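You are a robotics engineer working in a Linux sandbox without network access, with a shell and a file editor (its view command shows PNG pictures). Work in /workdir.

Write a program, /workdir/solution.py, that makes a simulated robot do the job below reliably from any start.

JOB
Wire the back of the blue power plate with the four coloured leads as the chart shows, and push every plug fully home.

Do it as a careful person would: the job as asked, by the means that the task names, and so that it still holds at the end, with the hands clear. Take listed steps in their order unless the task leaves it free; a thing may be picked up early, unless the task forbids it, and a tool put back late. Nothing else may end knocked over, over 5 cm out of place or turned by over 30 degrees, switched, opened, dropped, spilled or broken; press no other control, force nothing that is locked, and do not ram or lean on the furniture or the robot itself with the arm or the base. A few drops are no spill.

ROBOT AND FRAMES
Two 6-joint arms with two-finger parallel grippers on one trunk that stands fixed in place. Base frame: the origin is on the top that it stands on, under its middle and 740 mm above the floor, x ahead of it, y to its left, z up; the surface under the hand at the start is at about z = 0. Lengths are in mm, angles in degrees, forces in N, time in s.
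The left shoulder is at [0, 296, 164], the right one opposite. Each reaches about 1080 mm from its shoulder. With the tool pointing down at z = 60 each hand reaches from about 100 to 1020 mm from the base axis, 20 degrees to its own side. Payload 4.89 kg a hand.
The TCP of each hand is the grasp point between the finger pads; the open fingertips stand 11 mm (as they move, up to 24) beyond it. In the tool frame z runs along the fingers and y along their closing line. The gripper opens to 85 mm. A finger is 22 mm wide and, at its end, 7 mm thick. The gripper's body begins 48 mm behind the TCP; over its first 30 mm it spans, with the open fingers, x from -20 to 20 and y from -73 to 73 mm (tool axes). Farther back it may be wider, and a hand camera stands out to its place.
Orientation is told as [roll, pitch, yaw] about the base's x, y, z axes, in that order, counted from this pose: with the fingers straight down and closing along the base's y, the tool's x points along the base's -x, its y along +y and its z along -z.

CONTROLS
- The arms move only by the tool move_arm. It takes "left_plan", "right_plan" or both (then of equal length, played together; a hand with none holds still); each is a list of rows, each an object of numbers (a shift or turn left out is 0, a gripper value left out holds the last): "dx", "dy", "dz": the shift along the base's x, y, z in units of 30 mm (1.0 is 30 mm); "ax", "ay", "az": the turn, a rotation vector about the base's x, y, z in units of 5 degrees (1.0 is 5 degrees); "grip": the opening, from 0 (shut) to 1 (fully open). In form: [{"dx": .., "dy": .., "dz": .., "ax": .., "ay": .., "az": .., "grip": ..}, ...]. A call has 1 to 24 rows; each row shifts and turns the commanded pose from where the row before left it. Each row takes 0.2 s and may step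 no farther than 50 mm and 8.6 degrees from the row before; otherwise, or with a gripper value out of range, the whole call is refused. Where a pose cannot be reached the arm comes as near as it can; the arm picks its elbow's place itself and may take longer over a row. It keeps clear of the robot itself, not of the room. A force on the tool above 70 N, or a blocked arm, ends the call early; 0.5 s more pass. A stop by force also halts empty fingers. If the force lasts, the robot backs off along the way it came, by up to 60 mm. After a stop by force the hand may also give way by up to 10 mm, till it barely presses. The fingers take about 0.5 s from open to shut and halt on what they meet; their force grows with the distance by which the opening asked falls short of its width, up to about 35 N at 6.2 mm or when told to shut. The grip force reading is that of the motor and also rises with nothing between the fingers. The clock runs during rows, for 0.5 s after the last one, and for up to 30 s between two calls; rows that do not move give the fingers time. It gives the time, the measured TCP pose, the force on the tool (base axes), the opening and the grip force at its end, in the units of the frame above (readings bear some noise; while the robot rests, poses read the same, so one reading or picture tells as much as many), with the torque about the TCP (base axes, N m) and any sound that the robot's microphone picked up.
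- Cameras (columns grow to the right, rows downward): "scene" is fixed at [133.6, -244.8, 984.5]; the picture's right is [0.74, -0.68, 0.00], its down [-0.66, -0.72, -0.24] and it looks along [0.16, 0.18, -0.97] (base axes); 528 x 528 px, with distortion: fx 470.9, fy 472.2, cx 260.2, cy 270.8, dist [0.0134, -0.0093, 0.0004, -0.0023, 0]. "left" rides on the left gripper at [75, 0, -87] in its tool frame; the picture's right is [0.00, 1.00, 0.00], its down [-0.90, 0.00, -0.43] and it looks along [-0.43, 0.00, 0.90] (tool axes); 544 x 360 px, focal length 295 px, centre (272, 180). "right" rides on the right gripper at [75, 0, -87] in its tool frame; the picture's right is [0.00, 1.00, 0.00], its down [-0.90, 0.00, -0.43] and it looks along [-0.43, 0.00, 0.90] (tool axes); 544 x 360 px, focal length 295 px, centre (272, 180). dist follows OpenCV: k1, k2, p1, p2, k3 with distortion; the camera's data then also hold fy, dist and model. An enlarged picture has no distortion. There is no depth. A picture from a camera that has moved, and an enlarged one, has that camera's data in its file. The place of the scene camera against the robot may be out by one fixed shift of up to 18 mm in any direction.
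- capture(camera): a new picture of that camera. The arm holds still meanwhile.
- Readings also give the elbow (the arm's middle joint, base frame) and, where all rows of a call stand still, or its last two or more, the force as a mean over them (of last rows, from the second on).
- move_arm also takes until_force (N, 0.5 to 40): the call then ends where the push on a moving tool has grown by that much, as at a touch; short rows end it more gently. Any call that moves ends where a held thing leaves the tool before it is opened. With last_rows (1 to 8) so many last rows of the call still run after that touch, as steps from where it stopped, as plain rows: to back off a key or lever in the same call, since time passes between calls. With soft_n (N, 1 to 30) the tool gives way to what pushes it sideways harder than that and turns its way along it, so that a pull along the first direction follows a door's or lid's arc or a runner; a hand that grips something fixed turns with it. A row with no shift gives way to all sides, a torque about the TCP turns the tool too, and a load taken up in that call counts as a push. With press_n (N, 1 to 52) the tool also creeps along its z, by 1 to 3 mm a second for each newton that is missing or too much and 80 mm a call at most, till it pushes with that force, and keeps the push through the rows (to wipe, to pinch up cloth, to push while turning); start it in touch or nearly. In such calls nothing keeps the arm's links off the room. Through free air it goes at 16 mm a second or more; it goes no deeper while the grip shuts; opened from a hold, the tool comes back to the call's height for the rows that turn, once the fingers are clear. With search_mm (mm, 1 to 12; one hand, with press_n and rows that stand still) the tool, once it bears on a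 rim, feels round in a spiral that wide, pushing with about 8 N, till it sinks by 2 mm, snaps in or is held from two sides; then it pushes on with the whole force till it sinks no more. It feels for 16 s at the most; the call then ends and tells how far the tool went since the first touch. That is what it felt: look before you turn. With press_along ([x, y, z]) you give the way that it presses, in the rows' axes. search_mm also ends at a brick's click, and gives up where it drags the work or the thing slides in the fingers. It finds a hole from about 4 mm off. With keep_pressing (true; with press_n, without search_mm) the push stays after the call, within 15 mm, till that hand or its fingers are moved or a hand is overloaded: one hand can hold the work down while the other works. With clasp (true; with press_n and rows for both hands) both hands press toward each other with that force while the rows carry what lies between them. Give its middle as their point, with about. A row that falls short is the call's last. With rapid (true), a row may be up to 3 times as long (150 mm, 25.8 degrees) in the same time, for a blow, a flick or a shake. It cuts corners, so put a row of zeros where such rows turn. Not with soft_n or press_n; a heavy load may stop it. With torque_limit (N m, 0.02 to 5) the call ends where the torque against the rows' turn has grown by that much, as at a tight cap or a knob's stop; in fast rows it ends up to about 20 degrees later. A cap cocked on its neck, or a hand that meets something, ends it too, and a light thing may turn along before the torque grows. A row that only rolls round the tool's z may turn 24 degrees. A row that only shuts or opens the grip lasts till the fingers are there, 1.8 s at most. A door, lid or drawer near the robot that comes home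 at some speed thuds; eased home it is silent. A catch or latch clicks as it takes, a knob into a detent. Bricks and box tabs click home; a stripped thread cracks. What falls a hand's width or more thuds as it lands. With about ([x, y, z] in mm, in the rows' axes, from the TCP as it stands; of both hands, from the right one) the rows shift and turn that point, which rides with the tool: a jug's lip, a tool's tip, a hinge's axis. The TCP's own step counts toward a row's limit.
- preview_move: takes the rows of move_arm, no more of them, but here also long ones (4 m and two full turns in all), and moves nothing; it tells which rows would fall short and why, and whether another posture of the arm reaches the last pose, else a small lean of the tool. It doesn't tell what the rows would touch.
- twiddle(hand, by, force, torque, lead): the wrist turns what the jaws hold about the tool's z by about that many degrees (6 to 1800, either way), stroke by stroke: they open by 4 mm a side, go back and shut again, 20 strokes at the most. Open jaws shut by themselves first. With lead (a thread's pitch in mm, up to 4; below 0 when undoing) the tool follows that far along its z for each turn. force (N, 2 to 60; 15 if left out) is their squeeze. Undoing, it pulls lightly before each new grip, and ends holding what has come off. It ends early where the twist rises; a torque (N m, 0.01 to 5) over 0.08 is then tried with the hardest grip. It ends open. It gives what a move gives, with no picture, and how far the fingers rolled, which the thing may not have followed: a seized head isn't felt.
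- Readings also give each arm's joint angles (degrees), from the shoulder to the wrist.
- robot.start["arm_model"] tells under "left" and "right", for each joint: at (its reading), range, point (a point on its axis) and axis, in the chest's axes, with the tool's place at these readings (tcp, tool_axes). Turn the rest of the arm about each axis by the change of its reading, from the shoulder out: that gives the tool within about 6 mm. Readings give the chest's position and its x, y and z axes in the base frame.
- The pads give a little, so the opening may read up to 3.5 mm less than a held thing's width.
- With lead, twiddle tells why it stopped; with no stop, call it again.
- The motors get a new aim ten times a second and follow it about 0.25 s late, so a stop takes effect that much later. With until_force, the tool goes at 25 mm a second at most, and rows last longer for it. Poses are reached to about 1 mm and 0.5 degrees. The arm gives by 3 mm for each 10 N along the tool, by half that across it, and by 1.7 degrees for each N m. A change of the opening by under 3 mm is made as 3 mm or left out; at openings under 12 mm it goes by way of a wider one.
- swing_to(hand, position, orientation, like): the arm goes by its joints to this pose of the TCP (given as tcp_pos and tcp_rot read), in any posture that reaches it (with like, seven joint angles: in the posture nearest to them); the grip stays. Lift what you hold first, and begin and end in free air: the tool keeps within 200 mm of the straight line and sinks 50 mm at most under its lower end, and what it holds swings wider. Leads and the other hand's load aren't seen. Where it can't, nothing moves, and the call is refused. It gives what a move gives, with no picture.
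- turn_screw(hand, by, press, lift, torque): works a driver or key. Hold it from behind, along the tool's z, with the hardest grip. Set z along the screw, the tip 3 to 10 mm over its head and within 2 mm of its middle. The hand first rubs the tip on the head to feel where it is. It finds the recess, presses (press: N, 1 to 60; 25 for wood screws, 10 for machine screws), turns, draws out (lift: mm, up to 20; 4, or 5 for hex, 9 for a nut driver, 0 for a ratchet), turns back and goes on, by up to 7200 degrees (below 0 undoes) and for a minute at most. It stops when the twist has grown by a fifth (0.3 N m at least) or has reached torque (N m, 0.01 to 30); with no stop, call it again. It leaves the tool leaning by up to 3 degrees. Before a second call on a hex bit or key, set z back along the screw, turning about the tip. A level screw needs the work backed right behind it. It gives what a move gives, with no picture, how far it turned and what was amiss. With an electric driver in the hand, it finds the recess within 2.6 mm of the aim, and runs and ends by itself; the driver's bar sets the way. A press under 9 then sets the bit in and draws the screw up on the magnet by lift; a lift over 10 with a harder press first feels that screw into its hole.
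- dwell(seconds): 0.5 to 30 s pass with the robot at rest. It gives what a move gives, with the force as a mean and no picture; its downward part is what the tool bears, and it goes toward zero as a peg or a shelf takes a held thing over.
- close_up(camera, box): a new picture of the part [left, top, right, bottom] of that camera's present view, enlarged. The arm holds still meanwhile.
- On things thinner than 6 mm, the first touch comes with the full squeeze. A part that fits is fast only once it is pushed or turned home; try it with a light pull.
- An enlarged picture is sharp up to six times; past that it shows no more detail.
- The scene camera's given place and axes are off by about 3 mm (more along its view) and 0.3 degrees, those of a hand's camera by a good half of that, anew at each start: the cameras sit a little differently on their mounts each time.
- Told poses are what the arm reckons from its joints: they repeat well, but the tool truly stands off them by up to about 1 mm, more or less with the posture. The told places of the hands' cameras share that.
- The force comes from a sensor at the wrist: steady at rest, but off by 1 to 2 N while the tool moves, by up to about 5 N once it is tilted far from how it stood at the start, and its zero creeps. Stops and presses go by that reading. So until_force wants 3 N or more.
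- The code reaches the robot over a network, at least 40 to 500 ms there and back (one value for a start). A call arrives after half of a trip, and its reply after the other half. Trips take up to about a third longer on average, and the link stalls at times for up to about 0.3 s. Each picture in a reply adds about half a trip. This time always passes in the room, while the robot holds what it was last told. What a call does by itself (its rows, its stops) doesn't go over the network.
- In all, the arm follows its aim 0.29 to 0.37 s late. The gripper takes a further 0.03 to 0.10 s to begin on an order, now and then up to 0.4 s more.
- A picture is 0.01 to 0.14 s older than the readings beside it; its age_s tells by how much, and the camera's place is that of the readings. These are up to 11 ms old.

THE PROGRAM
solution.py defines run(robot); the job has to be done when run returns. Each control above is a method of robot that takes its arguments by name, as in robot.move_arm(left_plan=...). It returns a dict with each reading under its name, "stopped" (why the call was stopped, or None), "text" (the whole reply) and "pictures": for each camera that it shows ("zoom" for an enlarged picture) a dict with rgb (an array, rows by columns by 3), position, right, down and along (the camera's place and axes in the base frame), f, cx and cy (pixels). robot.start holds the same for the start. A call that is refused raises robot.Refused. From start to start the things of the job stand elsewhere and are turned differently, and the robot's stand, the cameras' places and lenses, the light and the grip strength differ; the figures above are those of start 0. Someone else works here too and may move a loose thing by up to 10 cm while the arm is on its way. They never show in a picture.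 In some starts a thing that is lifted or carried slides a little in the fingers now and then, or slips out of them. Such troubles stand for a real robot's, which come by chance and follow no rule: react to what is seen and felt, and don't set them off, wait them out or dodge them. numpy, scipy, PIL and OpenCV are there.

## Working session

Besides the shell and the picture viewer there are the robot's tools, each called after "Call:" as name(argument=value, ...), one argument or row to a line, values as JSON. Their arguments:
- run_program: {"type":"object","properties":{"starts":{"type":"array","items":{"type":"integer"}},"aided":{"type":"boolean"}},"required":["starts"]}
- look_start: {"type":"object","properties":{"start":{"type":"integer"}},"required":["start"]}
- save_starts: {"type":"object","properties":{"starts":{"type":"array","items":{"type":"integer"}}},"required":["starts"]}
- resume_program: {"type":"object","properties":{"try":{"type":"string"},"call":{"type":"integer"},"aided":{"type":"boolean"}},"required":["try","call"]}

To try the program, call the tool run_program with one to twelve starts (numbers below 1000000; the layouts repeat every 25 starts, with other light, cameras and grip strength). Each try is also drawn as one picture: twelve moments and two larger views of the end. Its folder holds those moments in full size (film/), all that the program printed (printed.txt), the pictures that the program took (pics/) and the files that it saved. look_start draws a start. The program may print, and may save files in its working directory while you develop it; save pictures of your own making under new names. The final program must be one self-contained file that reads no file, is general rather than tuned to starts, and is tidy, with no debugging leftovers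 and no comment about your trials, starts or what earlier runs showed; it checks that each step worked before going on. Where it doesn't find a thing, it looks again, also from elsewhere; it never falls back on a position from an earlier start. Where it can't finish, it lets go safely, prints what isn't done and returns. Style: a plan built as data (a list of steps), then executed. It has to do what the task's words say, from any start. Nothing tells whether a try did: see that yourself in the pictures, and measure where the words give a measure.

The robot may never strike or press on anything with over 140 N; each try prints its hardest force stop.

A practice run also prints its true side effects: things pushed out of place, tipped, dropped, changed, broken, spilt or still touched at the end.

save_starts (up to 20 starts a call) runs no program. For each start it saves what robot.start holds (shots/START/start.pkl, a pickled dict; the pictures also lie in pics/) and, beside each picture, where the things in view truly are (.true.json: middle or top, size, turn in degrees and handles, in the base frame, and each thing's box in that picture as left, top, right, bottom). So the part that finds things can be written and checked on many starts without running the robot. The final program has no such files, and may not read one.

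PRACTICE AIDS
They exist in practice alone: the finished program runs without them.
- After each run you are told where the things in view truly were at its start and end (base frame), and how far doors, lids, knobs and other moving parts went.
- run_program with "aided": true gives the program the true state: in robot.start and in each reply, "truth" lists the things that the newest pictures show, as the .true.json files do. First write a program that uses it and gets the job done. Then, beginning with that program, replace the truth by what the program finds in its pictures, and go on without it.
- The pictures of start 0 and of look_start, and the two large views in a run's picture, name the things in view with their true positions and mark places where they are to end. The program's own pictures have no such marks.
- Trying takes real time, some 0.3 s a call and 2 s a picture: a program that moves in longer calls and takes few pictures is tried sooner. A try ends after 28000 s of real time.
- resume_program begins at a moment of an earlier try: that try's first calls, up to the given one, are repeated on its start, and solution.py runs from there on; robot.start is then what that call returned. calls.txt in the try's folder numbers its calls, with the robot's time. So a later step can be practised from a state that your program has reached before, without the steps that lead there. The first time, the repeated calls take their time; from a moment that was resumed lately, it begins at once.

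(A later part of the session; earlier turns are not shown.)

View /workdir/v/a.png

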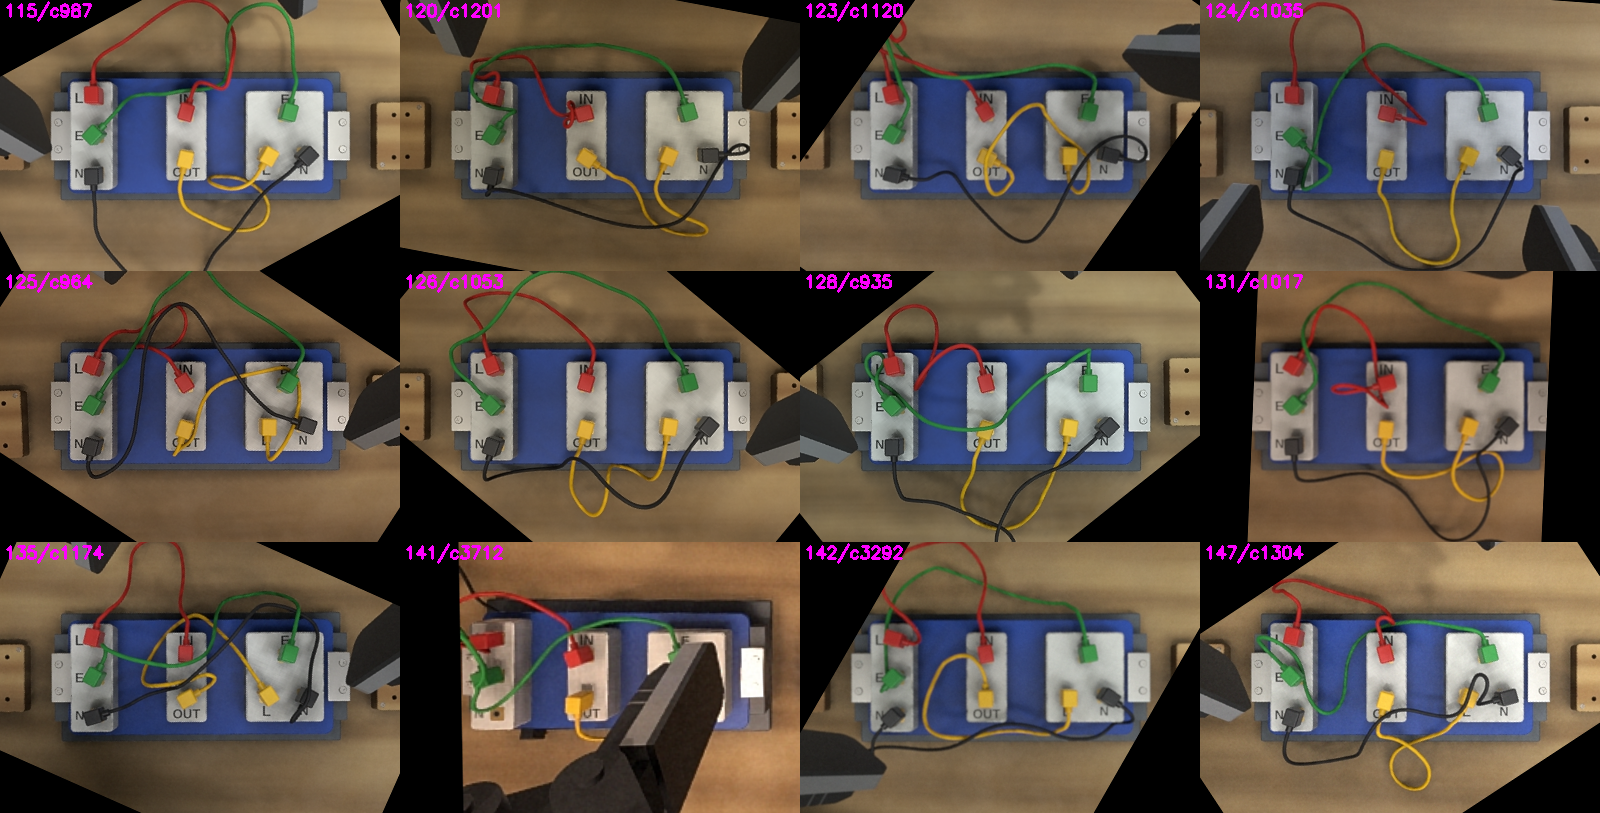

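```bash
cd /workdir/dev; wc -l m*_*.py; cat m90_job.py
```

```text
   158 m1_geom.py
    66 m2_arm.py
   103 m3_view.py
   193 m4_plug.py
   372 m5_hand.py
    85 m6_plate.py
   244 m7_survey.py
    93 m80_rig.py
   190 m81_plan.py
   196 m85_bench.py
   240 m87_choose.py
   389 m90_job.py
  2329 total


# ---------------------------------------------------------------- the job

Step = namedtuple("Step", "title action arguments tries vital", defaults=((), 2, False))


class Job(Planner):
    """The steps that change the bench. A step raises Setback if it did not work."""

    def __init__(self, robot):
        super().__init__(robot)
        self.confirmed = set()      # terminals whose plugs were found to be home since a lead was last handled

    def find_pinch(self, colour):
        """Look for a lead and choose where to take hold of it: (plug, pinch, meeting). Failing a plug, any of its cord will do."""
        self.survey()
        self.inspect_plate()
        choice = self.choose_pinch(self.loose_plugs(colour))
        if choice is not None:
            return choice
        place = self.handy_place(colour)
        views = [] if place is None else self.rig.look_around(self.hands, place, 240, 160)
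        if len(views) > 1:
            self.note_cords(views, place, 80)
            for pinch in sorted(self.pinches_of(colour, self.stretches_near(colour, place)), key=lambda pinch: pinch.price):
                if self.plan_laying(pinch.hand, pinch.tcp, colour, self.leash(colour, pinch.tcp, None)):
                    return None, pinch, None
        raise Setback("the fingers cannot get at the lead")

    def take(self, pinch, plug):
        """Close the fingers on a cord, after a last look at its plug from close by."""
        _, hand, tcp, opening = pinch
        self.attempts.append(pinch)
        self.confirmed.clear()
        self.mind_plugs(but=plug and plug.position)
        if not (self.rig.travel(hand, tcp @ pose(-STANDOFF * UP), opening) and hand.can_reach([tcp])):
            raise Setback("the hand cannot get to the lead")
        if plug is not None:
            view = hand.picture(plug.position, 75)
            seen = track_plug([view], plug.colour, plug.frame, (0.5, 150.0))
            shift, ray = seen.position - plug.position, unit(plug.position - view.camera[:3, 3])
            trace_plug("before grip", seen, [view], self.plate, plug.frame)  #D
            if seen.score < 0.5 * plug.score or np.linalg.norm(shift) > 4:
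                raise Setback("the plug is not where it was")
            tcp = shifted(tcp, (shift - ray * shift[2] / ray[2]) * 0.7)
        hand.follow([tcp @ pose(-14 * UP)], 0.4)
        hand.creep(tcp, 7)
        hand.grip(0)
        note("pinched", hand.tcp[:3, 3] - tcp[:3, 3], hand.opening)  #D
        if not hand.holding:
            self.let_go(hand)
            raise Setback("the fingers did not close on the cord")

    def carry(self, hand, colour, path):
        """Move what a hand holds of a lead along a path. If the lead is caught, the hand goes back."""
        start = hand.aim
        if not self.rig.make_room(hand):
            raise Setback("the other hand is in the way")
        spots, self.cords[colour], self.spots[colour] = self.spots[colour], np.zeros((0, 3)), []
        self.mind_plugs()
        arrived = hand.follow(path, 0.7, until_force=9)
        if not hand.holding:
            raise Setback("the lead slipped out of the fingers")
        if not arrived:
            steps = [start] + subdivide([start] + path, 15, 5)
            here = np.argmin([distance(apply(step, 100 * BALL), apply(hand.aim, 100 * BALL)) for step in steps])
            hand.follow(steps[here::-1], 0.7)
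            self.spots[colour] = spots
            self.caught.add(colour)
            raise Setback("the lead is caught")

    def way_back(self, hand):
        """The pose to which a hand can draw back along its fingers."""
        ways = [hand.aim @ pose(-back * UP) for back in (2 * STANDOFF, STANDOFF, 25)]
        return next((way for way in ways if self.room.passable(hand, [ways[-1], way], RELEASE_OPENING, 0)), ways[-1])

    def let_go(self, hand):
        hand.grip(max(RELEASE_OPENING, hand.opening + 5))
        hand.follow([self.way_back(hand)], 0.4)

    def lay_down(self, hand, colour, leash):
        """Put whatever a hand holds of a lead on the bench, or as low as it gets, and let go."""
        self.rig.make_room(hand)
        with self.room.standing(hand.partner, hand.partner.aim, hand.partner.opening):
            path = self.plan_laying(hand, hand.aim, colour, leash) if hand.holding else None
            if path is not None:
                with contextlib.suppress(Setback):
                    self.carry(hand, colour, path)
            lower = [shifted(hand.aim, -drop * UP) for drop in range(0, 200, 5)]
            clear = list(itertools.takewhile(lambda tcp: self.room.strain(hand, shifted(tcp, -12 * UP), RELEASE_OPENING) < np.inf, lower))
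            if hand.holding and len(clear) > 2:
                hand.follow(clear[-1:], 0.5, until_force=5)
            self.laid.append(hand.aim[:3, 3])
            note("laid", hand.name, apply(inverse(self.plate), hand.aim[:3, 3]).round(), hand.opening)  #D
            self.let_go(hand)

    def see_held(self, giver, colour, expected):
        """The pose of the plug that a giver holds out."""
        point = expected[:3, 3]

        def blocked(ray):
            return 7 * ramp(gap_to_hand(giver.aim, CORD_WIDTH, point + np.outer(np.arange(-160, 160, 4), ray)), 9, -4)

        views = [self.rig.picture(giver, point, 80)] if apply(inverse(giver.aim), point)[0] > 0 else []
        if views and held_by_pin(inverse(giver.aim) @ expected) and abs(giver.opening - CORD_WIDTH) < 0.5:
            plug = track_plug(views, colour, expected, (0.5, 100.0))
            trace_plug("by pin", plug, views, self.plate, expected, expected)  #D
            if plug.score > 0.6 and distance(plug.position, point) < 3 and np.linalg.norm(turn_between(expected, plug.frame)) < 10:
                return expected
        views = self.rig.look_around([giver.partner], point, 230, 110, views, blocked)
        if len(views) < 2:
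            raise Setback("the plug that is held out cannot be viewed")
        plug = track_plug(views, colour, expected)
        if plug.score < 0.72:
            plug = max(filter(None, [plug, fit_plug(views, colour, point, views)]), key=lambda fit: fit.score)
        trace_plug("held", plug, views, self.plate, expected, expected)  #D
        if plug.score < 0.5:
            raise Setback("the plug that is held out is not in sight")
        return plug.frame

    def receive(self, taker, colour, frame, spin):
        """Close a taker's fingers on the plug that its partner holds out. Returns the grip and the delivery, or None."""
        giver, room = taker.partner, self.room
        for grip in fitting_grips(inverse(giver.tcp) @ frame):
            tcp = frame @ grip.tool
            far = tcp @ pose(-2 * STANDOFF * UP)
            if room.strain(taker, tcp, GRIP_OPENING, 0) == np.inf or not room.passable(taker, [tcp, far], GRIP_OPENING, 0):
                continue
            with room.standing(giver, room.rests[giver], OPEN):
                delivery = self.plan_delivery(taker, tcp, grip, colour, spin)
            with room.standing(taker, tcp, PLUG_WIDTH):
                free_to_go = delivery and any(room.routes(giver, self.way_back(giver), room.rests[giver], OPEN))
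            if free_to_go and self.rig.travel(taker, far, GRIP_OPENING) and taker.can_reach([tcp]):
                arrived = taker.follow([tcp @ pose(-25 * UP)], 0.5) and taker.creep(tcp, 6)
                if arrived and abs(taker.grip(0) - PLUG_WIDTH) < 1.3:
                    note("received", round(bearing(grip.tool[:, 2])), taker.opening)  #D
                    return grip, delivery
                note("MISSED", arrived, taker.opening)  #D
                self.let_go(taker)
                break
        return None

    def hand_over(self, giver, colour, meeting):
        """Pass the plug by which a giver has pinched the cord to its partner. Returns the grip and the delivery."""
        for _ in range(3):
            self.carry(giver, colour, meeting.path)
            with self.room.standing(giver, giver.aim, CORD_WIDTH):
                frame = self.see_held(giver, colour, meeting.frame)
                spin = meeting.spin + wrap(spin_in_hand(giver.aim, frame) - spin_in_hand(giver.aim, meeting.frame))
                received = self.receive(giver.partner, colour, frame, spin)
            if received:
                with self.room.standing(giver.partner, giver.partner.aim, PLUG_WIDTH):
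                    self.let_go(giver)
                return received
            meeting = self.plan_meeting(giver, giver.aim, inverse(giver.aim) @ frame, colour, spin)
            if meeting is None:
                break
        raise Setback("the plug cannot be handed over")

    def true_grip(self, hand, grip, colour):
        """The grip as a picture of the held plug shows it."""
        expected = hand.tcp @ inverse(grip.tool)
        view = hand.picture(expected[:3, 3], 60)
        plug = track_plug([view], colour, expected, (0.5, 5000.0))
        trace_plug("in hand", plug, [view], self.plate, expected, hand.tcp)  #D
        return grip._replace(tool=inverse(plug.frame) @ hand.tcp) if plug.score > 0.45 else grip

    def cord_in_way(self, hand, grip, seat):
        """The cord under the plug that a hand holds just over its seat: (colour, shift from the hole); or None."""
        hole = apply(seat, (BODY[0] - 3, 0, 0))

        def blocked(ray):
            return 9 * ramp(gap_to_hand(hand.aim, PLUG_WIDTH, hole - np.outer(np.arange(30, 200, 4), ray)), 12, -2)

        views = [self.rig.picture(hand, hole, 60)]
        with self.room.standing(hand, hand.aim, PLUG_WIDTH):
            views = self.rig.look_around([hand.partner], hole, 260, 60, views, blocked)
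        if not self.rig.make_room(hand):
            raise Setback("the other hand is in the way")
        score, colour, shift = cord_under(views, seat, hand.tcp @ inverse(grip.tool))
        trace_under(views, seat, hand.tcp @ inverse(grip.tool), (score, colour, shift))  #D
        return (colour, shift * (1, 1, 0)) if score > 0.35 else None

    def sweep(self, hand, cord, sense):
        """With the pin of a held plug, brush a cord at this shift from the hole outward (sense 1) or across the hole (-1)."""
        here = hand.aim
        for length, slant in sorted(itertools.product((50, 35, 25, 16), range(-60, 61, 20)), key=lambda way: abs(way[1]) / 3 - way[0]):
            way = sense * heading(bearing(cord) + slant)
            start = cord - 8 * way
            path = [shifted(here, step) for step in (12 * UP, start + 12 * UP, start, start + length * way, 0 * UP)]
            if self.room.passable(hand, path, PLUG_WIDTH):
                note("sweep", length, slant, sense)  #D
                if not hand.follow([step for step in path for _ in range(2)], 0.15, until_force=7):
                    hand.follow([shifted(hand.aim, 12 * UP), shifted(here, 12 * UP)], 0.3)
                return

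    def unwind(self, hand, grip, terminal, seat, cord):
        """Lift a held plug off its own cord, turn its boot to that side and come in again. Returns the seat for that turn."""
        sense = np.copysign(1, np.cross(seat[:3, 1], cord)[2])
        for angle in (90, 60, 30, -45, 0):
            turned = turned_about(seat, seat[:3, 3], turn(sense * angle * UP))
            end, out = shifted(turned @ grip.tool, HOVER * UP), 35 * turned[:3, 1]
            path = [shifted(hand.aim, 55 * UP), shifted(end, out + 40 * UP), shifted(end, out), end]
            aimed_well = angle == 0 or crowding(terminal, bearing((inverse(self.plate) @ turned)[:, 1]), self.seated) < 2.5
            if (aimed_well and self.room.passable(hand, [hand.aim] + path, PLUG_WIDTH)
                    and self.room.strain(hand, turned @ grip.tool, RELEASE_OPENING) < np.inf):
                note("unwind", sense * angle)  #D
                if not hand.follow(path, 0.5, until_force=9):
                    raise Setback("the lead is caught")
                return turned
        return seat

    def line_up(self, hand, grip, colour, terminal, seat):
        """Bring a held plug's pin just over its terminal, with no cord under the plug. Returns the seat and the tool's pose there."""
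        for remedy in REMEDIES + [None]:
            seen = self.true_grip(hand, grip, colour)
            if self.room.strain(hand, shifted(seat @ seen.tool, 4 * UP), PLUG_WIDTH) == np.inf:
                seen = grip
            tcp = seat @ seen.tool
            if hand.aim[2, 3] > tcp[2, 3] + SKIM + 6:
                hand.follow([shifted(tcp, HOVER * UP)], 0.4)
            hand.creep(shifted(tcp, SKIM * UP), 5)
            obstacle = self.cord_in_way(hand, seen, seat)
            if obstacle is None or remedy is None:
                break
            if remedy == "unwind" and obstacle[0] == colour:
                seat = self.unwind(hand, seen, terminal, seat, obstacle[1])
            else:
                self.sweep(hand, obstacle[1], -1 if remedy == "sweep across" else 1)
        return seat, tcp

    def insert(self, hand, grip, colour, terminal, seat):
        """Feel a held plug into a terminal and push till it holds there. Returns the plug's pose."""
        for reach in (5, 9):
            seat, tcp = self.line_up(hand, grip, colour, terminal, seat)
            felt = hand.press(20, search_mm=reach)
            if "sank" in felt and "snap" not in felt:
                hand.press(28)
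            proud = hand.tcp[2, 3] - tcp[2, 3]
            note("inserted", hand.tcp[:3, 3] - tcp[:3, 3], "snap" in felt, "sank" in felt or None)  #D
            if "snap" in felt or ("sank" in felt and -7 < proud < 7.5):
                return seat
            hand.follow([shifted(hand.aim, (HOVER - proud) * UP)], 0.3)
            hand.aim = hand.tcp
        raise Setback("the plug does not go in")

    def push_on(self, terminal):
        """Push on the back of a plug with shut fingers. Returns how proud it stood at the first touch and under the push."""
        seat = self.seated[terminal]
        top, cords = seat[:3, 3] + (BODY[0] + finger_reach(0)) * UP, self.cords_of(WIRING, self.seated.values())

        def surcharge(hand, tcp):
            price = self.room.strain(hand, shifted(tcp, 2.5 * UP), 0)
            if price == np.inf or next(self.room.exits(hand, shifted(tcp, 30 * UP), 0), None) is None:
                return np.inf
            return price + abs(hand.arm.joints(tcp)[5] - hand.joints[5]) / 100

        poses = [(price, pose(top, turn(yaw * UP) @ TOOL_DOWN) @ pose(shift)) for yaw in range(0, 360, 30) for price, shift in PUSH_SHIFTS]
        options = [(price + 2 * cord_price(tcp, 0, cords) + 3 * self.rig.resting(hand), hand, tcp) for price, tcp in poses for hand in self.hands]
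        for _, hand, tcp in itertools.islice(by_price(options, surcharge, 0.5), 8):
            if self.rig.travel(hand, shifted(tcp, 30 * UP), 0):
                heights = [-np.inf] * 2
                if not hand.creep(shifted(tcp, -4 * UP), 5):
                    heights[0] = hand.tcp[2, 3] - tcp[2, 3]
                    hand.press(50)
                    heights[1] = hand.tcp[2, 3] - tcp[2, 3]
                hand.send([{"dz": 1}] * 2 + [{"dz": 0}])
                hand.aim = hand.tcp
                note("pressed", terminal, *heights)  #D
                return heights
        raise Setback("no hand can get to the terminal")

    def press_home(self, terminal):
        """Push a plug home. Returns whether it felt firm and at the right height."""
        self.mind_plugs()
        touched, pushed = self.push_on(terminal)
        if pushed < -3:
            del self.seated[terminal]
            raise Setback("the plug is not in its terminal")
        return pushed < 1.6 and touched - pushed < 0.9

    def unplug(self, terminal):
        """Draw a plug just out of its terminal. Returns the hand that holds it and its grip."""
        seat, cords = self.seated[terminal], self.cords_of(WIRING, self.seated.values())
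        self.mind_plugs(but=seat[:3, 3])

        def surcharge(hand, grip):
            tcp = seat @ grip.tool
            return (max(self.room.strain(hand, place, RELEASE_OPENING) for place in (shifted(tcp, -2 * UP), tcp @ pose(-STANDOFF * UP)))
                    + cord_price(tcp, RELEASE_OPENING, cords))

        for _, hand, grip in itertools.islice(by_price([(grip.price, hand, grip) for hand in self.hands for grip in GRIPS], surcharge), 6):
            tcp = seat @ grip.tool
            if self.rig.travel(hand, tcp @ pose(-STANDOFF * UP), RELEASE_OPENING):
                if hand.creep(shifted(tcp, 2 * UP), 8) and abs(hand.grip(0) - PLUG_WIDTH) < 1.3:
                    del self.seated[terminal]
                    self.confirmed.clear()
                    hand.follow([shifted(tcp, SKIM * UP)], 0.03)
                    return hand, grip
                self.let_go(hand)
        raise Setback("a plug that is not home cannot be drawn out")

    def seat_plug(self, hand, grip, colour, terminal, seat, path=()):
        """Bring the plug that a hand holds along a path and into its terminal, let go and push it home."""
        try:
            if path:
                self.carry(hand, colour, path)
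            self.seated[terminal] = self.insert(hand, grip, colour, terminal, seat)
        except Setback:
            self.lay_down(hand, colour, np.inf if self.anchor(colour) is None else lead_length(colour) - 55)
            raise
        self.let_go(hand)
        self.press_home(terminal)

    def plug_in(self, colour):
        """Take up a loose plug of a lead and put it home in its terminal."""
        plug, pinch, meeting = self.find_pinch(colour)
        trace_choice((plug, pinch, meeting), self.plate)  #D
        self.take(pinch, plug)
        try:
            if meeting is None:
                raise Setback("the lead could only be laid in a handier place")
            grip, (seat, path) = self.hand_over(pinch.hand, colour, meeting)
        except Setback:
            self.lay_down(pinch.hand, colour, self.leash(colour, pinch.tcp, plug))
            raise
        note("deliver", seat.terminal, round(bearing((inverse(self.plate) @ seat.frame)[:, 1])))  #D
        self.attempts, self.laid = [], []
        self.seat_plug(pinch.hand.partner, grip, colour, seat.terminal, seat.frame, path)

    def connect(self, colour, count):
        """See to it that this many plugs of a lead are in their terminals."""
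        for _ in range(len(self.free_terminals(colour)) + count - 2):
            self.plug_in(colour)

    def confirm(self, colour, terminal):
        """Make sure by feel, or else by sight, that a plug is home. One that stands proud is drawn out and put in again."""
        if terminal not in self.seated:
            self.connect(colour, 2)
        if not (terminal in self.confirmed or self.press_home(terminal) or self.looks_home(colour, terminal)):
            seat = self.seated[terminal]
            self.seat_plug(*self.unplug(terminal), colour, terminal, seat)
            raise Setback("the plug stood proud")
        self.confirmed.add(terminal)

    def finish(self):
        self.mind_plugs()
        if not all([self.rig.make_room(hand) for hand in self.hands]):
            raise Setback("a hand is not clear")

    def plan(self):
        """The steps of the job. The wiring comes round again for any plug that was missed or has come out."""
        prepare = ([Step("raise the arms", self.rig.clear_start), Step("find the plate", self.locate_plate, vital=True)]
                   + [Step(f"calibrate the {hand.name} hand", self.calibrate_hand, (hand,), 3, True) for hand in self.hands]
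                   + [Step("map the bench", self.map_bench, vital=True)])
        wire = []
        for colour, terminals in WIRING.items():
            wire += [Step(f"connect plug {count} of the {colour} lead", self.connect, (colour, count), 5) for count in (1, 2)]
            wire += [Step(f"push home the plug of {name}", self.confirm, (colour, name), 3) for name in terminals]
        check = [Step("look the plate over", self.inspect_plate)]
        return prepare + wire + 2 * (check + wire)


def attempt(step):
    """Try a step as often as it allows. Returns why it did not work, or None."""
    for _ in range(step.tries):
        trace_step(step)  #D
        try:
            return step.action(*step.arguments)
        except Setback as setback:
            note("SETBACK", setback)  #D
            reason = setback
    return reason


def run(robot):
    job, outcomes = Job(robot), {}
    _state["job"] = job  #D
    for step in job.plan():
        if skip_step(job, step): continue  #D
        outcomes[step.title] = attempt(step)
        if step.vital and outcomes[step.title]:
            outcomes["wire the plate"] = "it could not be begun"
            break
    outcomes["draw the hands clear"] = attempt(Step("draw the hands clear", job.finish))
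    for title, reason in outcomes.items():
        if reason:
            print(f"Not done: {title} ({reason}).")
```

```bash
cd /workdir/dev; cat m87_choose.py
```

```text
# ---------------------------------------------------------------- choosing what to do

class Planner(Bench):
    """Weighs the ways to handle a lead, and moves nothing."""

    def __init__(self, robot):
        super().__init__(robot)
        self.attempts = []          # the pinches that were tried for the plug in work
        self.laid = []              # where that plug has been laid down so far
        self.caught = set()         # the leads that have been caught on something

    def next_terminals(self, colour):
        """Where a lead's next plug may go. A terminal that one arm hardly reaches comes first, while the lead is loose."""
        spans = {name: max(distance(apply(self.plate, TERMINALS[name]), hand.arm.base) for hand in self.hands)
                 for name in self.free_terminals(colour)}
        return [max(spans, key=spans.get)] if max(spans.values()) > 900 else list(spans)

    def leash(self, colour, tcp, plug):
        """How far from its seated plug a lead may be carried if it is pinched at this pose."""
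        anchor = self.anchor(colour)
        if anchor is None:
            return np.inf
        rest = 0 if plug is None else lead_length(colour) - 30 - 1.3 * distance(apply(tcp, 20 * UP), plug.position)
        return max(rest, distance(apply(tcp, 20 * UP), anchor[:3, 3]))

    def spin_at_rest(self, colour, frame):
        anchor = self.anchor(colour)
        return None if anchor is None else easy_spin(frame, anchor)

    def stretches_by(self, plug, length):
        """A plug's pin, and pieces of its cord up to this far from the plug."""
        own, pin = self.cords_of([plug.colour], [plug.frame]), apply(plug.frame, PIN_LINE)
        line = trace_cord(own, plug.frame, length)
        own = np.vstack([own, line[cdist(line, own).min(axis=1, initial=99) > 3]])
        return [Stretch(0, pin, (8, 9.5, 5, 2), 5.5, own)] + [
            cord_stretch(2.5 + k / 6, line[k:k + 8], np.vstack([own, pin[::2]])) for k in range(1, len(line) - 7, 2)]

    def stretches_near(self, colour, place):
        """Pieces of a lead's cord around a place."""
        own, stretches = self.cords_of([colour], self.seated.values()), []
        for point in own[np.linalg.norm(own - place, axis=1) < 70]:
            near = own[np.linalg.norm(own - point, axis=1) < 12]
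            middle = near.mean(axis=0)
            _, spread, axes = np.linalg.svd((near - middle) / np.sqrt(len(near)))
            if len(near) > 4 and spread[0] > 5 and spread[1] < 1.6 and all(distance(middle, other.line[4]) > 12 for other in stretches):
                stretches.append(cord_stretch(distance(point, place) / 30, middle + np.outer(np.linspace(-10, 10, 8), axes[0]), own))
        return stretches

    def pinches_of(self, colour, stretches, plug=None, to_pass_on=False):
        self.mind_plugs(but=plug and plug.position)
        others = self.other_cords(colour)
        body = np.zeros((0, 3)) if plug is None else apply(plug.frame, PLUG_CORE)

        def cost(tcp, opening):
            if depths_in_hand(tcp, opening, body)[0].max(initial=-9) > -1:
                return np.inf
            repeats = sum(1 + (np.trace(pinch.tcp[:3, :3].T @ tcp[:3, :3]) > 2.7) for pinch in self.attempts
                          if distance(apply(pinch.tcp, 20 * UP), apply(tcp, 20 * UP)) < 15)
            return 2 * cord_price(tcp, opening, others) + cord_price(tcp, opening, body) + 1.2 * repeats

        return list_pinches(self.room, self.hands, stretches, cost, plug if to_pass_on else None)

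    def seats_for(self, hand, grip, colour):
        """The seats that a hand can bring a plug to with this grip, the best first."""
        cords = self.other_cords(colour)

        def surcharge(_, seat):
            tcp = seat @ grip.tool
            return (max(self.room.strain(hand, place, RELEASE_OPENING) for place in (shifted(tcp, -2 * UP), tcp @ pose(-STANDOFF * UP)))
                    + 0.7 * cord_price(tcp, RELEASE_OPENING, cords))

        options = [(price, terminal, seat) for terminal in self.next_terminals(colour)
                   for price, seat in list_seats(self.plate, terminal, self.seated)]
        return [Seat(price, terminal, seat, hand.arm.yaw(seat @ grip.tool), self.spin_at_rest(colour, seat))
                for price, terminal, seat in by_price(options, surcharge)]

    def meeting_spots(self, colour, origin):
        """Places where a plug may change hands: (price, place). A loose lead hangs free there."""
        anchor, terminal, spots = self.anchor(colour), self.next_terminals(colour)[0], []
        for u, v in itertools.product(range(-300, 201, 50), (-150, -110, -55, 0, 55, 110)):
            spot = apply(self.plate, (u, v, lead_length(colour) + HANGING if anchor is None else 150))
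            cramp = sum(4 * ramp(distance(spot[:2], hand.arm.base[:2]), 300, 200) for hand in self.hands)
            if anchor is None:
                spots.append((cramp + distance(spot[:2], (420, 0)) / 200 + distance(spot, origin) / 300 + self.room.height(spot) / 40, spot))
            elif distance(spot, anchor[:3, 3]) < lead_length(colour) - 50:
                way = distance(spot, origin) + distance((u, v, 150), TERMINALS[terminal])
                spots.append((cramp + way / 150 + max(0, 110 - v * cord_side(terminal)) / 70, spot))
        chosen = []
        for price, spot in by_price(spots):
            if all(distance(spot, other) > (130 if anchor is None else 70) for _, other in chosen):
                chosen.append((price, spot))
        return chosen[:10]

    def plan_meeting(self, giver, start, held, colour, spin):
        """The best way for a giver at this pose to hold out a plug that sits like this in its hand; or None."""
        taker, frame, room, options = giver.partner, start @ held, self.room, []
        spots, yaw = self.meeting_spots(colour, frame[:3, 3]), giver.arm.yaw(start)
        for grip in itertools.islice(fitting_grips(held), 4):
            seats = self.seats_for(taker, grip, colour)
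            options += [(grip.price + seat.price + price + extra, grip, pose(spot, rotation @ frame[:3, :3]), seats)
                        for seat in seats[:1] for price, rotation in meeting_turns(start, frame @ grip.tool) for extra, spot in spots]

        def surcharge(grip, goal, seats):
            giving, taking = goal @ inverse(held), goal @ grip.tool
            price = np.inf if taker.arm.joints(taking) is None else room.strain(giver, giving, RELEASE_OPENING)
            if price < np.inf:
                with room.standing(giver, giving, CORD_WIDTH):
                    for back in (0, 2 * STANDOFF):
                        price += 0 if price == np.inf else room.strain(taker, taking @ pose(-back * UP), GRIP_OPENING, 0) / 2
            if price < np.inf:
                swing, onset = giver.arm.yaw(giving) - yaw, taker.arm.yaw(taking)
                price += (min(seat.price + turning_price(seat, onset, spin + swing) for seat in seats) - seats[0].price
                          + abs(swing) / 300 + room.strain(giver, giving @ pose(-2 * STANDOFF * UP), RELEASE_OPENING) / 2)
            return price

        for price, grip, goal, _ in itertools.islice(by_price(options, surcharge, 1.0), 12):
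            path = carry_path(room, giver, start, goal @ inverse(held), CORD_WIDTH, self.lifts(colour, start[:3, 3]))
            if path is not None:
                return Meeting(price, grip, goal, spin + giver.arm.yaw(path[-1]) - yaw, path)
        return None

    def lifts(self, colour, place):
        """Detours that peel a loose lead off the bench from this place. One that has been caught is drawn out lengthwise."""
        length = lead_length(colour)
        if self.anchor(colour) is not None or place[2] > length:
            return [[]]
        far = max([place, *self.spots[colour]], key=lambda spot: distance(spot, place))
        parts = (-0.7, -0.5, -0.3, 0) if colour in self.caught else (0.9, 0.5, 0)
        return [[(*(place + part * (far - place))[:2], z) for z in (0.75 * length, length + HANGING)] for part in parts] + [[]]

    def free_spots(self, colour, cost):
        """Places on the bench where a plug can be laid and taken up again, the best first. cost(places) rates their use."""
        spots = apply(self.plate, lattice(range(-280, 341, 20), range(-230, 181, 15), [6]).reshape(-1, 3))
        room_around = self.room.height(spots, ndimage.distance_transform_edt(self.room.ground < 3) * self.room.CELL)
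        prices = (cost(spots) + 3 * ramp(room_around, 65, 25)
                  + 3 * ramp(cdist(spots, self.other_cords(colour)).min(axis=1, initial=99), 55, 10))
        for place in self.laid:
            prices += 2 * ramp(np.linalg.norm(spots - place, axis=1), 80, 30)
        givers = [taker.partner for taker in self.hands
                  if any(self.seats_for(taker, grip, colour) for grip in GRIPS if grip.price == 0)] or self.hands

        def access(spot):
            prices = [min(8, *(lean / 20 + sum(self.room.strain(giver, pose(spot + z * UP, leaning(giver, spot, lean, yaw)), 22) for z in (30, 140))
                               for lean in (0, 25) for yaw in (0, 120, 240))) for giver in givers]
            return min(prices) + max(prices) / 8

        return (spot for _, spot in by_price(zip(prices[room_around > 24], spots[room_around > 24]), access))

    def paying_out(self, hand, start, end, colour, way):
        """A path on which a hand carries a loose lead hanging free, sets its far plug down that way, and pays it out to this pose."""
        length = lead_length(colour)

        def cost(spots):
            offsets = (spots - end[:3, 3]) * (1, 1, 0)
            spans = np.linalg.norm(offsets, axis=1)
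            return np.abs(spans - 0.7 * length) / 45 + np.maximum(0, spans + 40 - length) / 6 + 5 * (1 - unit(offsets) @ way)

        for spot in itertools.islice(self.free_spots(colour, cost), 80):
            for axes in (end[:3, :3], upright(end)[:3, :3]):
                descent = [pose([*spot[:2], z], axes) for z in (length + HANGING, length - 20)] + [shifted(end, 25 * UP), end]
                if self.room.strain(hand, descent[1], PLUG_WIDTH) < np.inf and self.room.passable(hand, descent[::-1], PLUG_WIDTH):
                    path = carry_path(self.room, hand, start, descent[0], PLUG_WIDTH, self.lifts(colour, start[:3, 3]))
                    if path is not None:
                        note("park", apply(inverse(self.plate), spot).round())  #D
                        return path + descent[1:]
        return carry_path(self.room, hand, start, end, PLUG_WIDTH)

    def plan_delivery(self, taker, start, grip, colour, spin):
        """The best seat for a plug that a taker at this pose holds, and the path to just over it; or None."""
        yaw, anchor = taker.arm.yaw(start), self.anchor(colour)
        for seat in sorted(self.seats_for(taker, grip, colour), key=lambda seat: seat.price + turning_price(seat, yaw, spin))[:8]:
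            end, side = shifted(seat.frame @ grip.tool, HOVER * UP), cord_side(seat.terminal)
            if anchor is None:
                slack = apply(self.plate, (np.mean([TERMINALS[name][0] for name in WIRING[colour]]), 150 * side, 0))
                path = self.paying_out(taker, start, end, colour, heading(bearing(slack - end[:3, 3])))
            else:
                aside = [apply(self.plate, (TERMINALS[seat.terminal][0], side * v, 115)) for v in (150, 115, 80)]
                detours = [[point] for point in aside if distance(point, anchor[:3, 3]) < lead_length(colour) - 45]
                path = carry_path(self.room, taker, start, end, PLUG_WIDTH, detours + [[]])
            if path is not None:
                if anchor is not None: note("twist", round(spin + seat.yaw - yaw - seat.spin))  #D
                return seat, path
        return None

    def plan_laying(self, hand, start, colour, leash):
        """A path on which a hand at this pose lays what it holds of a lead where it can be taken well; or None."""
        anchor, yaw = self.anchor(colour), hand.arm.yaw(start)
        centre = (self.plate if anchor is None else anchor)[:3, 3]

        def cost(spots):
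            spans = np.linalg.norm(spots - centre, axis=1)
            prices = np.abs(spans - min(leash, 180)) / 60 + np.linalg.norm(spots - start[:3, 3], axis=1) / 250
            astray = ramp(apply(inverse(self.plate), spots)[:, 1] * cord_side(WIRING[colour][0]), 60, -60)
            return np.where(spans < leash, prices + (0 if anchor is None else 4) * astray, np.inf)

        for spot in itertools.islice(self.free_spots(colour, cost), 30):
            wanted = yaw + wrap(bearing(spot - centre) - bearing(start[:3, 3] - centre))
            ends = [pose(spot + (finger_reach(0) + 10) * UP, turn(swing * UP) @ upright(start)[:3, :3]) for swing in range(0, 360, 45)]
            ends = [end for end in ends if self.room.strain(hand, end, RELEASE_OPENING) < np.inf]
            for end in sorted(ends, key=lambda end: abs(hand.arm.yaw(end) - wanted))[:2]:
                inward = np.copysign(1, (centre - spot) @ self.plate[:3, 0]) * self.plate[:3, 0]
                path = (self.paying_out(hand, start, end, colour, inward) if anchor is None
                        else carry_path(self.room, hand, start, end, PLUG_WIDTH))
                if path is not None:
                    return path
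        return None

    def choose_pinch(self, plugs):
        """The best way to go on with one of these plugs: (plug, pinch, meeting), or None. With no meeting it is first laid elsewhere."""
        options = [(pinch.price + 4 * ramp(plug.score, 0.75, 0.5), plug, pinch)
                   for plug in plugs for pinch in self.pinches_of(plug.colour, self.stretches_by(plug, 65), plug, True)]
        best, choice = 35, None
        for price, plug, pinch in by_price(options):
            if price + 3 < best:
                self.mind_plugs(but=plug.position)
                meeting = self.plan_meeting(pinch.hand, pinch.tcp, once_pinched(inverse(pinch.tcp) @ plug.frame), plug.colour,
                                            self.spin_at_rest(plug.colour, plug.frame) or 0)
                if meeting is not None and price + meeting.price < best:
                    best, choice = price + meeting.price, (plug, pinch, meeting)
        if choice is None or choice[1].price > 7.5 + 2 * len(self.laid):
            for price, plug, pinch in by_price((pinch.price, plug, pinch) for plug in plugs
                                               for pinch in self.pinches_of(plug.colour, self.stretches_by(plug, 120), plug)):
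                self.mind_plugs(but=plug.position)
                if ((choice is None or price < choice[1].price - 2)
                        and self.plan_laying(pinch.hand, pinch.tcp, plug.colour, self.leash(plug.colour, pinch.tcp, plug))):
                    return plug, pinch, None
        return choice

    def handy_place(self, colour):
        """A point on a lead's cord that lies in the open, and far from its seated plug; or None."""
        own, anchor = self.cords_of([colour], self.seated.values()), self.anchor(colour)
        spans = np.linalg.norm(own - (self.plate if anchor is None else anchor)[:3, 3], axis=1)
        prices = 6 * ramp(spans, 300, 400) if anchor is None else 4 * ramp(spans, 160, 40) + 9 * (spans > lead_length(colour))
        prices += 3 * ramp(np.sum(cdist(own, own) < 60, axis=1), 35, 10)
        prices += sum(self.room.height(own + 20 * heading(angle)) > own[:, 2] for angle in range(0, 360, 60))
        for pinch in self.attempts:
            prices += 2 * ramp(np.linalg.norm(own - pinch.tcp[:3, 3], axis=1), 80, 30)
        return own[prices.argmin()] if len(own) else None
```

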